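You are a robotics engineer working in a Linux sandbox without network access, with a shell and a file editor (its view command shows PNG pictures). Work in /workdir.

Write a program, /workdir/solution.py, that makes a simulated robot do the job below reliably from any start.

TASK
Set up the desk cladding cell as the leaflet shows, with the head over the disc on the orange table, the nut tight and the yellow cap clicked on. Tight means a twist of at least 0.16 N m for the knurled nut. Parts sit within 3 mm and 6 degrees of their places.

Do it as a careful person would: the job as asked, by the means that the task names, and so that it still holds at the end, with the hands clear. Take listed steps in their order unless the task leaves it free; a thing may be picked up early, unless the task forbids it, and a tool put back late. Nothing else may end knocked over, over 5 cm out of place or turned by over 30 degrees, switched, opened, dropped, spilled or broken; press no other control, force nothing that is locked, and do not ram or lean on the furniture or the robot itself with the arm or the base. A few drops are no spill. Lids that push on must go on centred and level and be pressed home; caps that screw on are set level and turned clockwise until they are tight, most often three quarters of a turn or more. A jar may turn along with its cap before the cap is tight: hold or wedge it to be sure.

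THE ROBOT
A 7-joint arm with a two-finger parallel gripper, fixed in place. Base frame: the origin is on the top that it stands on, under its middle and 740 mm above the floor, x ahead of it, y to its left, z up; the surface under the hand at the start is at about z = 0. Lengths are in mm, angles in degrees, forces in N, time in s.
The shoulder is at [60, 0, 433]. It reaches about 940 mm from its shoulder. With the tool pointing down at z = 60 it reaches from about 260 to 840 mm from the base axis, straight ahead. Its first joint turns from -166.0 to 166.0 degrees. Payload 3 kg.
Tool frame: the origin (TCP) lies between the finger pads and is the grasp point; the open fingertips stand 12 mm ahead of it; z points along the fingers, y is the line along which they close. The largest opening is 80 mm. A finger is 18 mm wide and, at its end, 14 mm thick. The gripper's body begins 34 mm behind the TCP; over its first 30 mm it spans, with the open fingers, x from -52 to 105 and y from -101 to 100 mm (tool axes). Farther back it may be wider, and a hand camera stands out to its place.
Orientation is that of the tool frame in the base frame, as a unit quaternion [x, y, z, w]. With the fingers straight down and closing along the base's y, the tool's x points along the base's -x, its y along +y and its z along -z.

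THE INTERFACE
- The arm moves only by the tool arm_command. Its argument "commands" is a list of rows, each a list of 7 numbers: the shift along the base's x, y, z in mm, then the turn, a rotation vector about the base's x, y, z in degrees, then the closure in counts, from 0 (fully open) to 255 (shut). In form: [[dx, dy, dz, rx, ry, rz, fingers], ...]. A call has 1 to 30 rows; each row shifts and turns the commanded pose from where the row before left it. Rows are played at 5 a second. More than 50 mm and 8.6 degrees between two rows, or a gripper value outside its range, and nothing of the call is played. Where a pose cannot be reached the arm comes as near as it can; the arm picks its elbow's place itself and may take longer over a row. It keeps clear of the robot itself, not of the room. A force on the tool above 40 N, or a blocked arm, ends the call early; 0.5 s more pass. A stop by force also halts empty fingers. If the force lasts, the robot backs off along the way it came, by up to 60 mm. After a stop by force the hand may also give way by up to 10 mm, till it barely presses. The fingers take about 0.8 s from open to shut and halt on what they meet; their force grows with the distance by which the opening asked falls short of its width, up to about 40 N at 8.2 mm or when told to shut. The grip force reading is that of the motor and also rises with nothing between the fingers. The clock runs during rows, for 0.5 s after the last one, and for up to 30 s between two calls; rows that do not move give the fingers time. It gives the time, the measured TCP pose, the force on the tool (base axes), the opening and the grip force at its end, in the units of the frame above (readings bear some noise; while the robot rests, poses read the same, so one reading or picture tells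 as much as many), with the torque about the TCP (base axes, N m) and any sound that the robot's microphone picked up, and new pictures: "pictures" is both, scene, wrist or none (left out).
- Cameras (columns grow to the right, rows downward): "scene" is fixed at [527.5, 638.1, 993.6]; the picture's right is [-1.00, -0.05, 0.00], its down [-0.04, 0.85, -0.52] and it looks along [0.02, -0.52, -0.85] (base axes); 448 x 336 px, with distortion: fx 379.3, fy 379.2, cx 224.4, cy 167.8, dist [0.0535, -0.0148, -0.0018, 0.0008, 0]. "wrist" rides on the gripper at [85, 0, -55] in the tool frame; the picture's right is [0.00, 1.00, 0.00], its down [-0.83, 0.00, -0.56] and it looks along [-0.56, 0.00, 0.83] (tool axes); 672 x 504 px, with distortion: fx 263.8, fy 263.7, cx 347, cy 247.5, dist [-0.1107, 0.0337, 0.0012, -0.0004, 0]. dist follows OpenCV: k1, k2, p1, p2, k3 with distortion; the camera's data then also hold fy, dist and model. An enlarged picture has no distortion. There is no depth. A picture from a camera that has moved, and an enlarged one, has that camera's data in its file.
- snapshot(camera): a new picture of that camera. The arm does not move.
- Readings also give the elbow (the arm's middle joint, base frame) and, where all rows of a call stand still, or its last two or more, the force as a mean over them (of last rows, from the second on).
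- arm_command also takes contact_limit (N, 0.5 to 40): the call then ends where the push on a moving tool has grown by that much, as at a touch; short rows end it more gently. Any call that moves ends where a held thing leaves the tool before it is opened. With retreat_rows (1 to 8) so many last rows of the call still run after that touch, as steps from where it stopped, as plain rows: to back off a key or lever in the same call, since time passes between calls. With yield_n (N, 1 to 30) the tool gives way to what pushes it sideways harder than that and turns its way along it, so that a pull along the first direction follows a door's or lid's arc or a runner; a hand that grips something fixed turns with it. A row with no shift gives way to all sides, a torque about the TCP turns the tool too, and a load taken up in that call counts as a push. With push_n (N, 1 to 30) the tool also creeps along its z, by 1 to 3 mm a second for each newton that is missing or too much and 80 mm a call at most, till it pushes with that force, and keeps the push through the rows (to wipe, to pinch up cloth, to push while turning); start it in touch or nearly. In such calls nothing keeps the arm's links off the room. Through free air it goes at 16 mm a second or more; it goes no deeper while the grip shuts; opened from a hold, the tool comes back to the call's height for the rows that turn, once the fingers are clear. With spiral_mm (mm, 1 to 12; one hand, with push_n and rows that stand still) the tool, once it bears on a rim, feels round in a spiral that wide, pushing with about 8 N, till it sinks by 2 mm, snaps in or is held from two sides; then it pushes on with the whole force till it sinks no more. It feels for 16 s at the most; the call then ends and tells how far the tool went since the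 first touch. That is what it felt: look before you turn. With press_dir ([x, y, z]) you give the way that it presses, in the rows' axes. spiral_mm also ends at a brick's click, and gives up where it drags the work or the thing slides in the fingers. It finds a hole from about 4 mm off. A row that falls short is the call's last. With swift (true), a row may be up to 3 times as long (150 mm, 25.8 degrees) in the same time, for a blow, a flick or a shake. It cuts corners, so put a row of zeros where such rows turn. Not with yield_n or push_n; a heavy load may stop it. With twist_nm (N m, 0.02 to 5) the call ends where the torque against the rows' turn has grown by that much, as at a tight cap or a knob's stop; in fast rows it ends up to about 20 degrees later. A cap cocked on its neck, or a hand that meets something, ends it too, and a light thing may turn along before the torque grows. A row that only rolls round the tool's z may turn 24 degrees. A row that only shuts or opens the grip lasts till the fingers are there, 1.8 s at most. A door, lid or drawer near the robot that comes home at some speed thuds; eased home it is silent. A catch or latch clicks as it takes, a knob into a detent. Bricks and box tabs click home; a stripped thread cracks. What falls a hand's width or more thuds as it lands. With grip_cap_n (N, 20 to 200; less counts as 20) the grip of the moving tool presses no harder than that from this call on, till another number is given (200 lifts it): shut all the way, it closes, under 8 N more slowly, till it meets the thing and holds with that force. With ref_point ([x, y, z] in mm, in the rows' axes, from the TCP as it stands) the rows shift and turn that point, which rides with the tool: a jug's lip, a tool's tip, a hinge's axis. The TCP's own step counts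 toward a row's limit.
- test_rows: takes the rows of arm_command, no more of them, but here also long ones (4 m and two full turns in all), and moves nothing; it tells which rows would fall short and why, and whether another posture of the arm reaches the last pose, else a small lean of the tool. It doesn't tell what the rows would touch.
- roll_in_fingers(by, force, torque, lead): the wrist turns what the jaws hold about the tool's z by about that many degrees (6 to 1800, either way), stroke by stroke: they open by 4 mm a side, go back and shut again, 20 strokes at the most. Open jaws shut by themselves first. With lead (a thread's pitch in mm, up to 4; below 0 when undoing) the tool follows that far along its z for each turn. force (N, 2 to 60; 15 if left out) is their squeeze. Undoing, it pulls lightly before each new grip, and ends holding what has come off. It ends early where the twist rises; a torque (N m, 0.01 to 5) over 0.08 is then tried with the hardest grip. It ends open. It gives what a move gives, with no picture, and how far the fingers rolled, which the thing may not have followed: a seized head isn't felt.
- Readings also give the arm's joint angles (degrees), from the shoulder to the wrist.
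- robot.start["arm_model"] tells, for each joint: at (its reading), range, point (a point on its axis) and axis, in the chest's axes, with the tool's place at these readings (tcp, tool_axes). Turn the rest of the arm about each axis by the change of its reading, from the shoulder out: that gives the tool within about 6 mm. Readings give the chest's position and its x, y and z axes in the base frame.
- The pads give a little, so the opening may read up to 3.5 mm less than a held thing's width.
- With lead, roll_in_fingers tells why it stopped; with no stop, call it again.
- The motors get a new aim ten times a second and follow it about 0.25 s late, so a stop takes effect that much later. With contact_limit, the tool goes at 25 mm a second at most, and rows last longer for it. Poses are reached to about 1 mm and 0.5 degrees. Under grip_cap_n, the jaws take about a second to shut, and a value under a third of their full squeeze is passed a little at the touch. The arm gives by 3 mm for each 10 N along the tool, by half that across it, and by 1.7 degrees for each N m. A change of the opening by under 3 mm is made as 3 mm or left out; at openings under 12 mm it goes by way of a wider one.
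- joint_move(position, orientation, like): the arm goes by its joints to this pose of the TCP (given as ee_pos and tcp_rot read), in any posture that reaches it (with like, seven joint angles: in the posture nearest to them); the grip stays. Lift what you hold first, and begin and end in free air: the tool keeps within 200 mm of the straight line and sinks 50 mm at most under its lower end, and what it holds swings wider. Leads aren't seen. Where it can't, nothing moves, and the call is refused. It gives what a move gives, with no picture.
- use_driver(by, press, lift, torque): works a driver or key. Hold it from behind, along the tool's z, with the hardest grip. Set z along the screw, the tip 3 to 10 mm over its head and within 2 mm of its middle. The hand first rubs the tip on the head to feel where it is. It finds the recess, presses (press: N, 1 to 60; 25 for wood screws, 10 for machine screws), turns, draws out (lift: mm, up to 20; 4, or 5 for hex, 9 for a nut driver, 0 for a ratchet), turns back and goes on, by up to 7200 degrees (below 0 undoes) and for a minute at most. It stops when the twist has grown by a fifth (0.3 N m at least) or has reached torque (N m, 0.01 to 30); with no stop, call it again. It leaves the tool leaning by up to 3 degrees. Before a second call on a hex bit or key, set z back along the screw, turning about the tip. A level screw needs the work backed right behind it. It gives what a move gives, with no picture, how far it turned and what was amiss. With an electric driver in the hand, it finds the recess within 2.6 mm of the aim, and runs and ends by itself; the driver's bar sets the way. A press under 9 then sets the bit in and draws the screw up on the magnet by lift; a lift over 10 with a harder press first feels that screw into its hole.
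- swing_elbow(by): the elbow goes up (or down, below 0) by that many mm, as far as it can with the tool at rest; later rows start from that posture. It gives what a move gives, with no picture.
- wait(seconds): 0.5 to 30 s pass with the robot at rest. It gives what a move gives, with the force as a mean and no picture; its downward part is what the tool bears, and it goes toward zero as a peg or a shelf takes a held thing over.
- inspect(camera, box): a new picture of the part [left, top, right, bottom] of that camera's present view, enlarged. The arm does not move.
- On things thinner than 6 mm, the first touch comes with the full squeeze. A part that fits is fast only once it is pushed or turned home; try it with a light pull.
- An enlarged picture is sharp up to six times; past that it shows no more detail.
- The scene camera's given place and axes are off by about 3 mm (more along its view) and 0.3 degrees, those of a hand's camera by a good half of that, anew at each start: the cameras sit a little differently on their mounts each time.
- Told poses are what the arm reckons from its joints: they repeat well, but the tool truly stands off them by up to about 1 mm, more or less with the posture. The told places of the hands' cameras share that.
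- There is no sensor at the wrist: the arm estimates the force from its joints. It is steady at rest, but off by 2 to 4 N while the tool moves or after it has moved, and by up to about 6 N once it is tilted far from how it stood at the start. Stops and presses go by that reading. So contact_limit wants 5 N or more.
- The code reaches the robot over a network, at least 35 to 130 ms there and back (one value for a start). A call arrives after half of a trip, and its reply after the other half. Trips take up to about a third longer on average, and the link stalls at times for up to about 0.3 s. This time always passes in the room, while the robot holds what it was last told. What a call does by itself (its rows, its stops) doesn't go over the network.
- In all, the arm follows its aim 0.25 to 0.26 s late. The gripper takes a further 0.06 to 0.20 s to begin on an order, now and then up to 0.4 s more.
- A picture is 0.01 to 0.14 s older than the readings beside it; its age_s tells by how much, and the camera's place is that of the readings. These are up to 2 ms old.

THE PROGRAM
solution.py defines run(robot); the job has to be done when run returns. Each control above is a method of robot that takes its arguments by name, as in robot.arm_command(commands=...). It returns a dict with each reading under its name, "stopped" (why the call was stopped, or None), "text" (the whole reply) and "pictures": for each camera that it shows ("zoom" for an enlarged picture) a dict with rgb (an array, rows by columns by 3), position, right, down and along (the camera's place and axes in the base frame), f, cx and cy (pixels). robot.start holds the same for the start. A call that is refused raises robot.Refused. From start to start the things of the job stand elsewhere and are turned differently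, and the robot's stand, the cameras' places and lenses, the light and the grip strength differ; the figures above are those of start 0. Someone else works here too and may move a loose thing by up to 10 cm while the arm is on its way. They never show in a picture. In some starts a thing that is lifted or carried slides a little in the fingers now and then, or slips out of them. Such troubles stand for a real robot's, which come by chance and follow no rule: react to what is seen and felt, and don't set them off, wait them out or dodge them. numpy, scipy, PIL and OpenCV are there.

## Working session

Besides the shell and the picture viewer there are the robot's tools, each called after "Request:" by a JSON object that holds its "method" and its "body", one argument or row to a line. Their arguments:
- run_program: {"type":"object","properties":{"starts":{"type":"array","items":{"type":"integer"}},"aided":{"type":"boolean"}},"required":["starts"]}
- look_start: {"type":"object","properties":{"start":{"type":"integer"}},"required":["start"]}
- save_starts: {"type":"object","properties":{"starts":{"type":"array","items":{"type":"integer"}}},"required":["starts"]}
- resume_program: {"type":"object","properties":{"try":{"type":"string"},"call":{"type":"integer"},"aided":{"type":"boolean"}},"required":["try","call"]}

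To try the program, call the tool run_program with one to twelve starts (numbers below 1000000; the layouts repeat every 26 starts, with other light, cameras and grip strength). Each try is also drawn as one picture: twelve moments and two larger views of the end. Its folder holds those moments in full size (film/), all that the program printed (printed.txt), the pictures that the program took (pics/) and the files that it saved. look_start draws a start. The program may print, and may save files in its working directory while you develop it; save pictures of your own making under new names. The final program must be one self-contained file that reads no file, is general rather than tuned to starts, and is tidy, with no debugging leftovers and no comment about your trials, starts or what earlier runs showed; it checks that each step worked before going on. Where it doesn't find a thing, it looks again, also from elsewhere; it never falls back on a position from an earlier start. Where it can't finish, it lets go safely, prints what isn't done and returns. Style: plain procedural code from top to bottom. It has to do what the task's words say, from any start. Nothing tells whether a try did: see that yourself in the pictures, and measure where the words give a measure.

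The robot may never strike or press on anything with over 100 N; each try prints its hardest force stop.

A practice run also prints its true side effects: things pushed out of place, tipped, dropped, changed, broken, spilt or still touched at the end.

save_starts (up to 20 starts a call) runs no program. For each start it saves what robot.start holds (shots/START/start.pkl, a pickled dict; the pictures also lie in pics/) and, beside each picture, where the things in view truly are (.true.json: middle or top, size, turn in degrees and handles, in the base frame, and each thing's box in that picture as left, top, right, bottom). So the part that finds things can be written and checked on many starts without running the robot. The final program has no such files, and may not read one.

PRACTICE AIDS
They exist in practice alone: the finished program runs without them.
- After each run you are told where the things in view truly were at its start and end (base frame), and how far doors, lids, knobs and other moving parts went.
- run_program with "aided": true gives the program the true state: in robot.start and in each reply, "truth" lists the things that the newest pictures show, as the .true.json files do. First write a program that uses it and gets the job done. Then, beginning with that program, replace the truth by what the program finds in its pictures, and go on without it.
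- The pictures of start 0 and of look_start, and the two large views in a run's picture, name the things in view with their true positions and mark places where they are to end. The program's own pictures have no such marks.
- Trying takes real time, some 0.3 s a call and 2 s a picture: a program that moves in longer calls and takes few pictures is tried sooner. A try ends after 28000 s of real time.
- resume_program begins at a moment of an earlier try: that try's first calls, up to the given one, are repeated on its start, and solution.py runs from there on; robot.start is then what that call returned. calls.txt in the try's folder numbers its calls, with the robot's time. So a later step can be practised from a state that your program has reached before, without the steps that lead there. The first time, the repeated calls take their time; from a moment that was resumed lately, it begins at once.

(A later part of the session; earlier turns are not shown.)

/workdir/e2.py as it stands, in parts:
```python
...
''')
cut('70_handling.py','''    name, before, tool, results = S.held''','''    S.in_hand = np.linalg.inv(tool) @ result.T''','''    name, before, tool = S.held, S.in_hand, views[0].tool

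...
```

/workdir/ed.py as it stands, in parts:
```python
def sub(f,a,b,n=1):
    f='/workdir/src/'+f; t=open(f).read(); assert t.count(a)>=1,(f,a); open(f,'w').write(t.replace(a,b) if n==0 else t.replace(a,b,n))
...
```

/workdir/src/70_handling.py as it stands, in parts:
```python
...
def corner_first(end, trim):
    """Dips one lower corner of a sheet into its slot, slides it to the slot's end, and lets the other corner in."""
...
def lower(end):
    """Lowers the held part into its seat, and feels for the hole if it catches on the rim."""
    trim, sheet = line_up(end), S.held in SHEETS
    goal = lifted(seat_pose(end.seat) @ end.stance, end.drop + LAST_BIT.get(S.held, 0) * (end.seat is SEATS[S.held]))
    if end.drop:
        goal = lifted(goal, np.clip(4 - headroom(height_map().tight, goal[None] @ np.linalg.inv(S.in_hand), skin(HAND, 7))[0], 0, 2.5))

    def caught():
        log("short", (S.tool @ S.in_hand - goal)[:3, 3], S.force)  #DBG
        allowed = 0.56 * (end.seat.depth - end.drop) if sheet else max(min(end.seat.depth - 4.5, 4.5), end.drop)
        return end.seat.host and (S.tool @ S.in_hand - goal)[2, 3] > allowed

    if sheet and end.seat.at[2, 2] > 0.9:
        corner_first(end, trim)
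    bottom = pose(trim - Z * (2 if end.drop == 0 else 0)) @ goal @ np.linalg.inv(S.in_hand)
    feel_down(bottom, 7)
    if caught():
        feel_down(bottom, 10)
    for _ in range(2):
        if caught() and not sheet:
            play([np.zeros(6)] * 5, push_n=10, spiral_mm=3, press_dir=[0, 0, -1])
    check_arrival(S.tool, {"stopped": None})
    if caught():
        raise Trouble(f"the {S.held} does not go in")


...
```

```bash
cd /workdir && cat src/20_things.py; cat build.py; cat t32.py
```

```text
# ---------------------------------------------------------------- the kit and the robot's hand
# The cell's frame: origin under the middle of its plate, x toward the post's side, y toward the disc's.

def rail(x, y, foot, along_x):
    def piece(z0, z1, length, width, mouth, cut):
        sizes = (length, width, length, mouth) if along_x else (width, length, mouth, length)
        return box(x, y, foot + z0, foot + z1, *sizes, cut=cut)

    return piece(0, 16, 89.6, 7.4, 7.4, False), piece(0, 12, 86.4, 2.8, 2.8, True), piece(12, 16, 86.4, 2.8, 4.4, True)


RACK_SLOTS = [pose([15, -172 - 56 * i, 6]) for i in range(4)]
TUBE = np.array([100, 312.5, 90.5])
TABLE_AND_POST = (box(-22, 0, 30, 44, 50, 80), rod(-22, 38, 38, 44, 28.7, cut=True), box(-22, -42, 38, 44, 28.7, 22.7, cut=True),
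                  rod(58, 38, 8, 16, 22), rod(58, 38, 16, 100, 17), box(58, 38, 100, 141, 8, 8),
                  box(58, 38, 141, 143.5, 8, 8, 6, 6), rod(58, 38, 143.5, 158, 3.95))
SHAPES = {
    "cell": TABLE_AND_POST,
    "plate": (*TABLE_AND_POST, box(0, 0, 0, 8, 107.5, 116), *rail(98, 0, 8, False), *rail(-98, 0, 8, False),
              *rail(0, 105, 8, True), *rail(0, -105, 8, True)),
    "rack": (box(15, -255.5, 0, 6, 95, 104.3), *(p for T in RACK_SLOTS for p in rail(*T[:3, 3], True))),
    "holder": (box(100, 243, 0, 14, 32, 98), rod(*TUBE[:2], 14, TUBE[2], 21), rod(*TUBE[:2], 14, TUBE[2], 17.2, cut=True),
               rod(100, 176.5, 4, 14, 14.6, cut=True), rod(100, 244.5, 4, 14, 11.6, cut=True)),
    "leaflet": (box(0, 0, 0, 297, 1, 210),),
    "wall": (box(470, 100, 1496, 1500, 50, 900),),
    "stand": (box(-22, 45, 60, 100, 180, 172), rod(60, 0, 100, 500, 72), box(-20, 0, 100, 250, 80, 95),
              rod(-160, 170, 100, 1000, 45)),
    "disc": (rod(0, 0, 0, 18, 27.8),),
    "block": (box(0, 0, 0, 24, 22, 28), box(0, 12, 20, 24, 13.5, 8, cut=True), box(0, -12, 20, 24, 13.5, 8, cut=True)),
    "collar": (rod(0, 0, 0, 22, 17), rod(0, 0, 0, 22, 12, cut=True)),
    "arm": (box(0, 0, 0, 22, 22, 62), box(0, 40, 0, 22, 8.35, 8.35, cut=True), rod(0, -40, 0, 22, 16.5, cut=True)),
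    "nut": (rod(0, 0, 0, 4, 10), rod(0, 0, 4, 15, 13.8), rod(0, 0, 0, 15, 4.25, cut=True), rod(0, 0, 0, 3, 5, cut=True)),
    "nozzle": (rod(0, 0, 0, 52, 4.2, 16), rod(0, 0, 52, 74, 16), rod(0, 0, 74, 86, 20.9), rod(0, 0, 56, 86, 11.9, cut=True)),
    "body": (rod(0, 0, 0, 10, 11), rod(0, 0, 10, 48, 21.9), rod(0, 0, 37, 48, 14.45, cut=True), rod(0, 0, 0, 37, 6.9, cut=True)),
    "lens": (rod(0, 0, 0, 10, 14), rod(0, 0, 10, 35, 18), rod(0, 0, 35, 44, 5.1)),
    "cap": (rod(0, 0, 0, 14.5, 9.5), rod(0, 0, 14.5, 16, 9.5, 8), rod(0, 0, 0, 11, 5.3, cut=True)),
    "guard": (box(0, 0, 0, 52, 85, 1.88),),
}
PANELS = ["panel 1", "panel 2", "panel 3"]
SHAPES.update({name: (box(0, 0, 0, 125, 85, 1.88),) for name in PANELS})
SHEETS = PANELS + ["guard"]
FIXED = ["cell", "plate", "rack", "holder", "wall"]
ROOM = ["stand", "wall"]
ROUND = ["disc", "collar", "nut", "nozzle", "body", "lens", "cap"]
REVERSIBLE = ["collar", "arm", "guard"]
LOOSE = ["disc", "block", "collar", "arm", "nut", "nozzle", "body", "lens", "cap"]

# The hollows by which one end of a part is told from the other.
MARKS = {"disc": (rod(0, 0, 17.9, 18, 17),), "cap": (rod(0, 0, 0, 0.1, 5.6),),
         "block": (box(0, 12, 23.9, 24, 13.5, 8), box(0, -12, 23.9, 24, 13.5, 8))}
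SHAPES.update({f"mark of {name}": shape for name, shape in MARKS.items()})

# The ways a part can rest on the desk, as rotation vectors; upright comes first.
UPRIGHT, ON_SIDE, ON_END, ON_HEAD = (0, 0, 0), (0, 90, 0), (90, 0, 0), (0, 180, 0)
ON_CONE, TIP_UP = (0, 77.3, 0), (0, 102, 0)
RESTS = {"disc": [UPRIGHT, ON_SIDE], "block": [UPRIGHT, ON_HEAD, ON_SIDE, ON_END], "collar": [UPRIGHT, ON_SIDE],
         "arm": [UPRIGHT, ON_SIDE], "nut": [UPRIGHT, ON_SIDE, ON_HEAD], "nozzle": [UPRIGHT, ON_CONE, ON_HEAD],
         "body": [UPRIGHT, ON_SIDE, ON_HEAD], "lens": [UPRIGHT, ON_SIDE], "cap": [UPRIGHT, ON_SIDE, ON_HEAD],
         "guard": [ON_END]}
LEANING = {"nozzle": [ON_SIDE, TIP_UP]}

# Bounds of redness, blueness and brightness against the picture's own, in logarithms.
ANY = -9, 9
COLOURS = {"disc": ((-0.05, 0.25), (-0.25, 0.05), ANY), "block": ((-0.13, 0.15), (-0.2, 0.1), (-1.1, 9)),
           "collar": ((-0.15, 0.08), (-0.08, 0.14), (-0.85, 9)), "arm": ((0.2, 9), (-0.15, 0.25), ANY),
           "nut": ((-0.05, 0.3), (-0.9, -0.1), ANY), "nozzle": ((0.07, 0.5), (-0.5, 0), ANY),
           "body": ((-9, -0.08), (0.17, 9), ANY), "lens": ((-0.18, 0.15), (-0.1, 0.22), (-9, -0.45)),
           "cap": ((-0.05, 0.28), (-9, -0.3), ANY), "guard": ((0.03, 0.57), (-9, -0.42), ANY),
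           "cell": ((0.4, 9), (-9, -0.1), ANY)}

# Glints on their bevelled rims make some parts look farther from the hand's camera than they are.
GLINT = {"block": 0.55, "collar": 0.4}

# Where the pads' middle may hold a part: x, y, z, the turn of the jaws from the part's y, their width, and a cost.
# A rough grip serves only to set the part aside.
ROUGH = 5
GRIPS = {
    "disc": [(0, 0, 17, 0, 55.6, 0), (0, 0, 20.5, 0, 55.6, 0.5)],
    "block": [(0, 0, z, spin, width, cost) for z, cost in ((18, 0), (21.5, 0.3), (12, 1), (25.5, 2))
              for spin, width in ((90, 44), (0, 56))],
    "collar": [(0, 0, 19, 0, 34, 0), (0, 0, 14, 0, 34, 0), (0, 0, 22, 0, 34, 0.8)],
    "arm": [(0, y, z, spin, 44, abs(y - 10) / 25 + (z - 13) / 8) for y in (10, 28, -10, 46, -30) for z in (13, 16, 22)
            for spin in (90, 270)] + [(0, -57.9, 13, spin, 8.2, ROUGH) for spin in (0, 180)],
    "nut": [(0, 0, 11.5, 0, 27.7, 0), (0, 0, 15, 0, 27.7, 0.5), (0, 0, 7.5, 0, 27.7, 0.5)],
    "nozzle": [(0, 0, 85, 0, 41.8, 0), (0, 0, 80, 0, 41.8, 0), (0, 0, 88, 0, 41.8, 0.6), (0, 0, 60, 0, 32, 0)],
    "body": [(0, 0, 36, 0, 43.8, 0), (0, 0, 28, 0, 43.8, 0.2), (0, 0, 44, 0, 43.8, 0.5)],
    "lens": [(0, 0, 27, 0, 36, 0), (0, 0, 23, 0, 36, 0.3), (0, 0, 33, 0, 36, 0.8)],
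    "cap": [(0, 0, 11.5, 0, 19, 0), (0, 0, 15, 0, 19, 0.8), (0, 0, 7.5, 0, 19, 0.8)],
}
GRIPS.update({name: GRIPS[name] + [(x, 0, height, 0, GRIPS[name][0][4], ROUGH if name == "nut" else 2) for x in (-5.5, 5.5)]
              for name, height in (("collar", 19), ("nut", 15), ("cap", 15))})
GRIPS["disc"] += [(x, 0, 15, 0, 55.6, ROUGH) for x in (-10, 10)]
GRIPS["block"] += [(0, y, 18, 90, 44, ROUGH) for y in (-22, 22)]
GRIPS.update({name: GRIPS[name] + [(x, y, top - z, spin, width, ROUGH) for x, y, z, spin, width, _ in GRIPS[name]]
              for name, top in (("disc", 18), ("block", 24), ("nut", 15), ("cap", 16))})
GRIPS.update({name: [(x, 0, SHAPES[name][0][4] - depth, 0, 4, abs(x) / 25 + (18 - depth) / (25 if name in PANELS else 6))
                     for x in range(-70, 71, 10) for depth in (18, 9, 4)] for name in SHEETS})
# Where along its length the fingertips may take a guard that has fallen flat, by its long edges.
EDGE_GRIPS = {"guard": (0, 25, 50, 72)}

# Seats: the thing that takes a part, the part's pose on it, how far it goes in, and from how high it may be let go.
SEATS = {
    "disc": ("cell", pose([-22, 38, 38]), 6, 0), "block": ("cell", pose([-22, -42, 38], turn(Z, 90)), 6, 0),
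    "collar": ("cell", pose([58, 38, 100]), 58, 12), "arm": ("cell", pose([18, 38, 122], turn(Z, -90)), 36, 0),
    "nut": ("cell", pose([58, 38, 144]), 14, 0), "nozzle": ("arm", pose([0, -40, -52]), 74, 9),
    "body": ("nozzle", pose([0, 0, 76]), 10, 0), "lens": ("body", pose([0, 0, 38]), 10, 0),
    "cap": ("lens", pose([0, 0, 35]), 9, 0),
    "panel 1": ("plate", pose([0, 105, 8]), 16, 0), "panel 2": ("plate", pose([98, 0, 8], turn(Z, 90)), 16, 0),
    "panel 3": ("plate", pose([0, -105, 8]), 16, 0), "guard": ("plate", pose([-98, 0, 8], turn(Z, 90)), 16, 12.5),
}
SEATS = {name: Seat(*entry) for name, entry in SEATS.items()}
LAST_BIT = {"nut": 7, "cap": 3}
# The arm sags in its play and the nut drags it round; these parts are shifted so far against that, within their own play.
TOWARD_POST = {"body": 2, "lens": 1.5}
IN_TUBE = Seat("holder", pose(TUBE - 74 * Z), 74, 30)
IN_RACK = [Seat("rack", slot, 16, 0) for slot in RACK_SLOTS]
ON_END_IN_RACK = [Seat("rack", slot @ pose([x - 26, 0, 85], turn(Y, 90)), 16, 0) for slot in RACK_SLOTS for x in (-50, 50)]

WOBBLY_NOZZLE = (rod(0, 0, 0, 92, 28),)

PALM = (box(0, 0, -105, -34, 31, 101, 20, 101),)
HAND = PALM + (box(-41, 0, -83, -44, 11, 17), box(90, 0, -82, -46, 17, 13), box(52, 0, -98, -68, 24, 5),
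               rod(0, 0, -165, -105, 45), box(0, -60, -147, -105, 36, 27))
PAD, JAW_ROOM = 3, 11
REGRASP, TIPPING = 4, 100
DOWN = np.diag([-1.0, 1.0, -1.0])


def fingers(opening):
    pieces = (-6, 12, 0, 14.3, 9), (-15, -6, 9, 19, 10), (-24, -15, 14, 24.5, 10.5), (-34, -24, 12, 24.5, 11)
    return tuple(box(0, side * (round(opening) + inner + outer) / 2, z0, z1, width, (outer - inner) / 2)
                 for side in (-1, 1) for z0, z1, inner, outer, width in pieces)


import sys,glob,re
final='final' in sys.argv
extra=[a for a in sys.argv[1:] if a.endswith('.py')]
fs=sorted(f for f in glob.glob('/workdir/src/[1-9]*.py'))
if not final: fs.insert(1,'/workdir/src/05_debug.py')
t=''.join(open(f).read() for f in fs+extra)
if final: t=''.join(l for l in t.splitlines(True) if '#DBG' not in l)
open('/workdir/solution.py','w').write(t.rstrip()+'\n')
if not final and not extra: open('/workdir/sol.py','w').write(t)
import glob,pickle,re,sys,numpy as np
np.set_printoptions(precision=1,suppress=True,linewidth=200)
rows={}
for d in sorted(sum((glob.glob(f'/workdir/runs/{p}') for p in sys.argv[1:]),[])):
    try: L=[l for l in open(d+'/log.txt') if 'FINAL' in l]
    except OSError: continue
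    if not L: continue
    v=sorted(glob.glob(d+'/view*.pkl'))[-1]
    cell=pickle.load(open(v,'rb'))['things']['cell']
    e={}
    for m in re.finditer(r'(disc|block|collar|arm|nut|nozzle|body|lens|cap|panel \d|guard) \[([^\]]*)\] tilt (\d+)',L[0]):
        e[m[1]]=cell[:3,:3].T@np.array(m[2].split(),float)
    if not all(k in e and np.linalg.norm(e[k])<6 for k in ('nut','collar','arm','nozzle','body','lens','cap')): continue
    ref=np.mean([e[k] for k in ('nut','collar','block','disc') if k in e],0); ref[2]=e['collar'][2]
    print(d.split('/')[-1].ljust(12),*[f"{k} {e[k]-ref} {np.linalg.norm(e[k]-ref):.1f}" for k in ('nozzle','body','lens','cap')])
    for k in e: rows.setdefault(k,[]).append(e[k]-ref)
for k,v in rows.items(): print(k,np.median(v,0),np.mean(v,0),np.std(v,0))
```

```bash
cd /workdir && cat > tmp/e1.py <<'E'
from ed import sub
sub('70_handling.py','''    if sheet and end.seat.at[2, 2] > 0.9:
        corner_first(end, trim)''','''    lengthwise = sheet and end.seat.at[2, 2] > 0.9
    if lengthwise:
        corner_first(end, trim)''')
sub('70_handling.py','''        if caught() and not sheet:''','''        if caught() and not lengthwise:''')
E
PYTHONPATH=. python3 tmp/e1.py && python3 build.py && time timeout 560 python3 fake.py 3 | python3 flt.py | tail -30; cp -r src tmp/src_043
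```

```text
== start 3
arm to None stopover cost 9.13 0.13 0.0 grip [ 0. -57.9 13. ] leans [1, 0] askew [0, 0]
lens to body cost 3.77 2.1 1.67 grip [ 0. 0. 27.] leans [40, 40] askew [0, 0]
 corner [5.1, -15.2, 4.6, 3.4, 4.1, 4.1]
 corner [4.7, 5.1, 4.2, 4.6, 4.1, 4.1]
 corner [5.1, 5.1, 4.6, 4.6, 4.1, 4.1]
 corner [5.1, 5.1, 4.6, 4.6, 4.1, 4.1]
 corner [-90.9, 5.1, -78.3, 4.6, -65.6, 3.7]
time 94
real	1m35.206s
user	1m41.550s
sys	0m0.652s
```

```bash
cd /workdir && cat src/30_arm.py; cat src/05_debug.py
```

```text
# ---------------------------------------------------------------- the arm's joints

def learn_arm(start):
    model, origin, axes = start["arm_model"], np.array(start["chest position"]), np.array(start["chest axes"])
    S.rest = np.radians(model["at"])
    S.low, S.high = np.radians(np.array(model["range"]) + [4, -4]).T
    S.low[3], S.high[1] = np.radians(33), S.high[1] + np.radians(3)
    S.pivots, S.axes = np.array(model["point"]) @ axes + origin, unit(np.array(model["axis"]) @ axes)
    S.rest_tool = pose(np.array(model["tcp"]) @ axes + origin,
                       Rotation.from_matrix((np.array(model["tool_axes"]) @ axes).T).as_matrix())
    S.shoulder = S.pivots[0]


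def forward(joints):
    """Tool poses, and the joints' pivots and axes, for rows of joint angles."""
    n = len(joints)
    R, shift = np.tile(np.eye(3), (n, 1, 1)), np.zeros((n, 3))
    pivots, axes = np.empty((n, 7, 3)), np.empty((n, 7, 3))
    for j in range(7):
        pivots[:, j], axes[:, j] = R @ S.pivots[j] + shift, R @ S.axes[j]
        K, a = np.cross(np.eye(3), S.axes[j]), (joints[:, j] - S.rest[j])[:, None, None]
        R = R @ (np.eye(3) + np.sin(a) * K + (1 - np.cos(a)) * (K @ K))
        shift = pivots[:, j] - R @ S.pivots[j]
    T = np.tile(np.eye(4), (n, 1, 1))
    T[:, :3, :3], T[:, :3, 3] = R, shift
    return T @ S.rest_tool, pivots, axes


def inverse(tools, joints):
    """Joint angles near the given ones for each tool pose, and whether they reach it."""
    joints, left = np.clip(joints, S.low, S.high), np.arange(len(tools))
    for _ in range(25):
        T, pivots, axes = forward(joints[left])
        twist = Rotation.from_matrix(tools[left, :3, :3] @ T[:, :3, :3].transpose(0, 2, 1)).as_rotvec()
        error = np.concatenate([(tools[left, :3, 3] - T[:, :3, 3]) / 300, twist], 1)
        J = np.concatenate([np.cross(axes, T[:, None, :3, 3] - pivots) / 300, axes], 2)
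        off = np.linalg.norm(error, axis=1) > 0.002
        left, error, J = left[off], error[off], J[off]
        if not len(left):
            break
        for _ in range(2):
            step = (J @ np.linalg.solve(J.transpose(0, 2, 1) @ J + 5e-4 * np.eye(6), error[..., None]))[..., 0]
            J = J * ~((joints[left] <= S.low) & (step < 0) | (joints[left] >= S.high) & (step > 0))[..., None]
        joints[left] = np.clip(joints[left] + step / np.maximum(1, np.abs(step).max(1, keepdims=True) / 0.4), S.low, S.high)
    return joints, ~np.isin(np.arange(len(tools)), left)


def awkwardness(joints):
    room = np.degrees(np.minimum(joints - S.low, S.high - joints))
    return (1.2 * joints[..., 2] ** 2 + 0.4 * joints[..., 4] ** 2
            + (np.maximum(0, 1 - room / [15, 10, 15, 12, 15, 15, 25]) ** 2).sum(-1))


def postures(tools, ground, rise=0):
    """The easiest joint angles for each tool pose and their awkwardness, infinite where there are none.

    The tool must also be able to go straight up from there by the rise.
    """
    seeds = np.radians([[-1.2 * swung, 15, swung, 115, 0, 45, 0] for swung in (0, -45, 45)]
                       + [[0, 20, 0, 150, flipped, 0, 0] for flipped in (-140, 140)])
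    tools = np.repeat(tools, len(seeds), 0)
    start, reach = np.tile(seeds, (len(tools) // len(seeds), 1)), tools[:, :2, 3] - S.shoulder[:2]
    start[:, 0] += np.arctan2(reach[:, 1], reach[:, 0])
    spin = forward(start)[0][:, :3, :3].transpose(0, 2, 1) @ tools[:, :3, :3]
    roll, midway = np.arctan2(spin[:, 1, 0] - spin[:, 0, 1], spin[:, 0, 0] + spin[:, 1, 1]), (S.low[6] + S.high[6]) / 2
    start[:, 6] = (roll - midway + np.pi) % (2 * np.pi) + midway - np.pi
    joints, good = inverse(tools, start)
    good &= arm_room(ground, joints) > 0
    cost = np.full(len(tools), np.inf)
    if good.any():
        above, reached = inverse(lifted(tools[good], rise), joints[good])
        reached &= np.abs(above - joints[good]).max(1) < 0.7
        cost[good] = np.where(reached, np.maximum(awkwardness(joints[good]), awkwardness(above)), np.inf)
    best = len(seeds) * np.arange(len(tools) // len(seeds)) + cost.reshape(-1, len(seeds)).argmin(1)
    return joints[best], cost[best]


# ---------------------------------------------------------------- room to move

MAP_CORNER, MAP_SIZE = np.array([-700, -1100]), (960, 1104)


def grow(heights, cells):
    return cv2.dilate(heights, cv2.getStructuringElement(cv2.MORPH_ELLIPSE, (2 * cells + 1, 2 * cells + 1)))


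def map_index(points, pitch=2):
    index = ((points[..., :2] - MAP_CORNER) / pitch).astype(int)
    return tuple(np.clip(index[..., k], 0, MAP_SIZE[k] * 2 // pitch - 1) for k in (0, 1))


def height_map(without=(), floor=0):
    """Heights of all known things on a 2 mm grid, widened by 2, 6 and 14 mm and by the arm's girth."""
    heights = np.full(MAP_SIZE, floor, np.float32)
    for name, T in S.things.items():
        if name not in without and name != S.held:
            shape = WOBBLY_NOZZLE if name == "nozzle" and T[2, 2] > 0.9 and T[2, 3] < 10 else SHAPES[name]
            points = apply(T, skin(shape, 4 if name in ROOM + ["leaflet"] else 1.4))
            np.maximum.at(heights, map_index(points), points[:, 2])
    tight = grow(heights, 1)
    wide = grow(tight, 2)
    coarse = heights.reshape(MAP_SIZE[0] // 4, 4, -1, 4).max((1, 3))
    girth = np.max([grow(coarse, cells) + rise for cells, rise in ((8, 22), (7, 42), (5, 57), (3, 63))], 0)
    return SimpleNamespace(bare=heights, tight=tight, wide=wide, roomy=grow(wide, 4), girth=girth)


def headroom(heights, poses, points):
    """For each pose, how far the points that ride with it stay above the heights."""
    points, poses, gaps = points.astype(np.float32), poses.astype(np.float32), []
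    for some in np.array_split(poses, 1 + len(poses) // 30):
        world = points @ some[:, :3, :3].transpose(0, 2, 1) + some[:, None, :3, 3]
        gaps.append((world[..., 2] - heights[map_index(world)]).min(1))
    return np.concatenate(gaps)


def arm_room(ground, joints):
    """How far the wrist, the forearm and the elbow stay above the things on the desk, and off the shoulder."""
    T, pivots, axes = forward(joints)
    wrist, side, back = pivots[:, 5], axes[:, 5], -axes[:, 4]
    balls = np.stack([T[:, :3, 3] - 205 * T[:, :3, 2], wrist, wrist + 70 * side, wrist + 60 * (side + back),
                      wrist + 50 * side + 130 * back, wrist + 25 * side + 200 * back, wrist + 270 * back, pivots[:, 3]], 1)
    own_base = np.linalg.norm(balls[..., :2] - S.shoulder[:2], axis=-1) < 230
    own_base[:, :5] = False
    gaps = [np.linalg.norm(balls[:, :5] - (S.shoulder + side * axes[:, 1:2]), axis=-1) - 145 for side in (-70, 70)]
    return np.hstack([*gaps, np.where(own_base, 99, balls[..., 2] - ground.girth[map_index(balls, 8)])]).min(1)


def arm_solids():
    """The links of the arm as rods, each with its pose."""
    (tool,), (pivots,), _ = forward(S.joints[None])
    ends = S.shoulder * [1, 1, 0], S.shoulder, pivots[3], pivots[5], tool[:3, 3] - 190 * tool[:3, 2]
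    return {f"link {k}": ((rod(0, 0, -50, 50 + round(np.linalg.norm(last - first), -1), 72),), pose(first, swing(Z, last - first)))
            for k, (first, last) in enumerate(zip(ends, ends[1:]))}


def carried_points():
    points = [skin(HAND, 14), skin(fingers(S.opening), 10)]
    if S.held:
        points.append(apply(S.in_hand, skin(SHAPES[S.held], 9)))
    return np.concatenate(points)


# ---------------------------------------------------------------- moving

def note(reply):
    """Keeps the readings of a reply."""
    S.tool = pose(reply["ee_pos"], Rotation.from_quat(reply["tcp_rot"]).as_matrix())
    S.joints, S.opening, S.force = np.radians(reply["joint angles"]), reply["opening"], np.array(reply["force"])
    S.heard += str(reply.get("heard", ""))
    dbg_reply(reply)  #DBG
    return reply


def play(rows, **options):
    """Plays rows, and keeps track of the pose that the arm is told to hold."""
    for first in range(0, len(rows), 30):
        batch = np.array(rows[first:first + 30], float)
        reply = note(S.robot.arm_command(commands=[[*row, S.closure] for row in batch.tolist()], **options))
        for row in batch:
            S.aim = about(S.aim[:3, 3], row) @ S.aim
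        if reply["stopped"] or "push_n" in options or "out of reach" in reply["text"]:
            S.aim = S.tool
            break
    return reply


def steps_between(first, last, stride):
    step = np.concatenate([last[:3, 3] - first[:3, 3], rotation_between(first, last)])
    n = int(max(np.linalg.norm(step[:3]) / stride, np.linalg.norm(step[3:]) / 6)) + 1
    return [step / n] * n


def off_by(tool):
    return np.linalg.norm(tool[:3, 3] - S.tool[:3, 3]), np.linalg.norm(rotation_between(S.tool, tool))


def check_arrival(tool, reply):
    if S.held and S.opening < S.held_width - (0.5 if S.held_width < 6 else 2):
        raise Trouble(f"the {S.held} slipped in the fingers")
    if reply["stopped"] or max(off_by(tool)) > 4:
        raise Trouble(f"the arm stopped {off_by(tool)[0]:.0f} mm short: {reply['stopped']}")


def line(*tools, stride=25, **options):
    """Goes through the poses in straight lines."""
    rows = [row for first, last in zip((S.aim,) + tools, tools) for row in steps_between(first, last, stride)]
    check_arrival(tools[-1], play(rows, **options))


def closure_for(opening):
    return int(round(255 * (1 - np.clip(opening, 0, 80) / 80.2)))


def set_jaws(opening):
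    S.closure = closure_for(opening)
    play([np.zeros(6)] * 2)


def by_joints(tool, joints, halvings=3):
    """Goes to a pose in the given posture. A way that the robot refuses is taken in halves."""
    try:
        reply = note(S.robot.joint_move(position=tool[:3, 3].tolist(), like=np.degrees(joints).tolist(),
                                        orientation=Rotation.from_matrix(tool[:3, :3]).as_quat().tolist()))
    except S.robot.Refused:
        log("   refused", halvings, np.degrees(S.joints).round(), np.degrees(joints).round(), sys.exc_info()[1])  #DBG
        if not halvings:
            return line(tool)
        halfway = (S.joints + joints) / 2
        by_joints(forward(halfway[None])[0][0], halfway, halvings - 1)
        return by_joints(tool, joints, halvings - 1)
    log("   posture off", np.degrees(S.joints - joints).round()) if np.abs(S.joints - joints).max() > 0.2 else 0  #DBG
    S.aim = tool if max(off_by(tool)) < 2 else S.tool
    check_arrival(tool, reply)


def sweep(first, last):
    """Joint angles at short steps along the way between two postures."""
    return np.linspace(first, last, int(np.abs(last - first).max() / 0.03) + 2)


def straight_up(tool, joints):
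    """Poses from this one upward, as far as the arm gets, each with its joint angles."""
    way = [(tool, joints)]
    while tool[2, 3] < 430:
        tool = lifted(tool, 45)
        (joints,), (good,) = inverse(tool[None], joints[None])
        if not good or np.abs(joints - way[-1][1]).max() > 0.35:
            break
        way.append((tool, joints))
    return way


def climb(way, ground, points):
    """A way that gets higher than the straight one, found by trying small swerves, leans and swings of the elbow."""
    ways = [way[:k + 1] for k in range(len(way))]
    for _ in range(40):
        ways.sort(key=lambda way: 30 * awkwardness(way[-1][1]) + 4 * len(way) - way[-1][0][2, 3])
        if ways[0][-1][0][2, 3] > 380:
            break
        parents = [ways[int(k) % len(ways)] for k in S.chance.exponential(12, 120)]
        steps = S.chance.normal([0, 0, 22, 0, 0, 0], [20, 20, 16, 5, 5, 4], (120, 6)) * S.chance.uniform(0.3, 1.3, (120, 1))
        tools = np.array([about(way[-1][0][:3, 3], step) @ way[-1][0] for way, step in zip(parents, steps)])
        before = np.array([way[-1][1] for way in parents])
        after, good = inverse(tools, before + S.chance.normal(0, 0.12, before.shape))
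        good &= (np.abs(after - before).max(1) < 0.4) & (arm_room(ground, after) > 0)
        for share in 1, 0.65, 0.3:
            between = forward(before[good] + share * (after - before)[good])[0]
            good[good] = headroom(ground.wide, between, points) > 4
        ways += [parents[k] + [(tools[k], after[k])] for k in np.flatnonzero(good)]
    return ways[0]


def crossing(ups, downs, ground, points):
    """The postures along the lowest clear way from the foot of one way up to the foot of another, or None."""
    cramped = arm_room(ground, S.joints[None])[0] <= 5
    for i, j in sorted(np.ndindex(len(ups), len(downs)), key=sum):
        path = sweep(ups[i][1], downs[j][1])
        poses, clear = forward(path)[0], arm_room(ground, path) > 5
        if clear[clear[:12].argmax() * cramped:].all() and headroom(ground.roomy, poses, points).min() > 18:
            length = np.linalg.norm(np.diff(poses[:, :3, 3], axis=0), axis=1).sum()
            between = np.linspace(0, len(path) - 1, int(length / 350) + 2)[1:-1].astype(int)
            log("travel", i, j, "to", downs[0][0][:3, 3], "q", np.degrees(downs[0][1]).round())  #DBG
            return [joints for _, joints in ups[:i + 1]] + list(path[between]) + [joints for _, joints in downs[j::-1]]


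def strain(first, lasts, ground, points):
    """How long, awkward and cramped the ways from one posture to each of some others are."""
    paths = np.linspace(first, lasts, 3 + int(np.abs(lasts - first).max() / 0.07))
    joints = paths.reshape(-1, 7)
    poses = forward(joints)[0]
    lacks = [6 - headroom(ground.wide, poses, points), 35 - headroom(ground.roomy, poses, points), 10 - arm_room(ground, joints)]
    burden = 1 + awkwardness(joints) + [12, 1.5, 12] @ np.sqrt(np.maximum(lacks, 0))
    travelled = np.linalg.norm(np.diff(poses[:, :3, 3].reshape(len(paths), -1, 3), axis=0), axis=2).sum(0)
    length = travelled / 200 + np.linalg.norm(lasts - first, axis=1)
    return length * (length + burden.reshape(len(paths), -1).mean(0))


def detour(ups, downs, ground, points):
    """The postures along a clear way from one way up to another that swerves by a posture found by trial, or None."""
    first, last = ups[-1][1], downs[-1][1]
    tries = np.clip(S.chance.normal((first + last) / 2, 0.35, (150, 7)), S.low, S.high)
    best = tries[sum(strain(end, tries, ground, points) for end in (first, last)).argmin()]
    between = [(forward(best[None])[0][0], best)]
    there, onward = crossing(ups, between, ground, points), crossing(between, downs, ground, points)
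    return there and onward and there + onward[1:]


def eased(stops, ground, points):
    """Shifts and drops the stops of a winding way, by trial, to make it short and roomy."""
    for scale in np.geomspace(0.1, 0.02, 30):
        for k in range(len(stops) - 2, 0, -1):
            slack = (stops[k - 1] + stops[k + 1]) / 2 - stops[k]
            tries = stops[k] + S.chance.normal(0, scale, (16, 7)) + S.chance.random((16, 1)) ** 2 * slack
            tries = np.clip([stops[k - 1], stops[k], *tries], S.low, S.high)
            best = sum(strain(stops[k + side], tries, ground, points) for side in (-1, 1)).argmin()
            stops[k:k + 1] = [tries[best]] if best else []
    return stops


def travel(tool, joints, ground):
    """Goes by the joints to a pose in free air: up, across as low as is clear, and down."""
    points, ends = carried_points(), (straight_up(S.tool, S.joints), straight_up(tool, joints))
    stops = crossing(*ends, ground, points)
    for _ in range(5):
        if not stops:
            log("climbing")  #DBG
            higher = [climb(way, ground, points) for way in ends]
            stops = crossing(*higher, ground, points) or detour(*higher, ground, points)
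            stops = stops and eased(stops, ground, points)
    if not stops:
        raise Trouble("there is no clear way for the arm")
    for stop in stops[1:-1]:
        by_joints(forward(stop[None])[0][0], stop)
    by_joints(tool, joints)
# ---- debugging aids, left out of the final build
import os, pickle, time, sys
np.set_printoptions(precision=2, suppress=True, linewidth=220)
DBG = SimpleNamespace(file=None, t0=time.time(), truth={}, sim=0, n=0, quiet=False, colour=False, save=True)
def log(*a):
    if DBG.quiet: return
    if DBG.file is None: DBG.file = open("log.txt", "w")
    print(f"[{DBG.sim:.0f}s {time.time()-DBG.t0:.0f}r]", *[round(float(x), 2) if isinstance(x, (float, np.floating)) else x for x in a], file=DBG.file, flush=True)
def dbg_reply(r):
    DBG.sim = r["time"]; DBG.n += 1
    odd = [l for l in r["text"].split("\n") if l.split(":")[0] not in ("time", "ee_pos", "tcp_rot", "force", "moment", "opening", "grip_force", "joint angles", "elbow", "chest position", "chest axes", "joints allow a turn about the tool's z of", "mean force", "stops so far")]
    log("   .", r["ee_pos"], "F", r["force"], "op", r["opening"], r["grip_force"], "q", np.round(r["joint angles"]).astype(int), *odd)
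    seen = {}; DBG.latest = r.get("truth", [])
    for t in r.get("truth", []):
        k = t["name"]; seen[k] = seen.get(k, 0) + 1; k += str(seen[k])
        old = DBG.truth.get(k)
        if old and "panel" not in k and (np.linalg.norm(np.subtract(old["centre"], t["centre"])) > 1.5 or abs(old["tilt"] - t["tilt"]) > 1):
            log("      truth", t["name"], t["centre"], "yaw", t["yaw"], "tilt", t["tilt"])
        DBG.truth[k] = t
def dump(name, what):
    pickle.dump(what, open(name + ".pkl", "wb"))


def dbg_view(view):
    if DBG.quiet or not DBG.save: return
    DBG.views = getattr(DBG, "views", 0) + 1
    d = {k: v for k, v in vars(view).items() if k != "soft"}
    d["rgb"] = cv2.imencode(".png", d["rgb"])[1]
    dump(f"view{DBG.views:03d}", dict(view=d, things=dict(S.things), held=S.held, in_hand=getattr(S, "in_hand", None), opening=S.opening, mount_error=S.mount_error, seated={k: tuple(v) for k, v in S.seated.items()}))
    log("      view", DBG.views)


TRUE_NAMES = dict(disc="workpiece", block="die", collar="collar", arm="head arm", nut="nut", nozzle="nozzle", body="body", lens="lens", cap="dust", guard="guard")
def dbg_true(name, T):
    c = apply(T, middle(SHAPES[name]))
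    ts = [t for t in getattr(DBG, "latest", []) if TRUE_NAMES.get(name, "panel") in t["name"]]
    if not ts: return "unseen"
    t = min(ts, key=lambda t: np.linalg.norm(t["centre"] - c))
    return f"TRUE-EST {np.round(t['centre'] - c, 1)} tilt {t['tilt']}/{angle(T[:3, 2], Z):.1f}"
def dbg_final():
    seen = []
    for cam in "scene", "wrist":
        S.robot.snapshot(camera=cam); note(S.robot.wait(seconds=0.5)); seen += DBG.latest
    DBG.latest, ideal, out = seen, dict(S.things), []
    for name, seat in SEATS.items():
        ideal[name] = ideal[seat.host] @ seat.at
        out.append(name + " " + dbg_true(name, ideal[name]).replace("TRUE-EST ", "").split("/")[0])
    log("FINAL", "; ".join(out))
```

```bash
cd /workdir && python3 build.py && df -h /workdir | tail -1 && free -m
```

```text
/dev/vda        252G   14G   68G  18% /
               total        used        free      shared  buff/cache   available
Mem:            3984         378        3372          13         513        3606
Swap:              0           0           0
```

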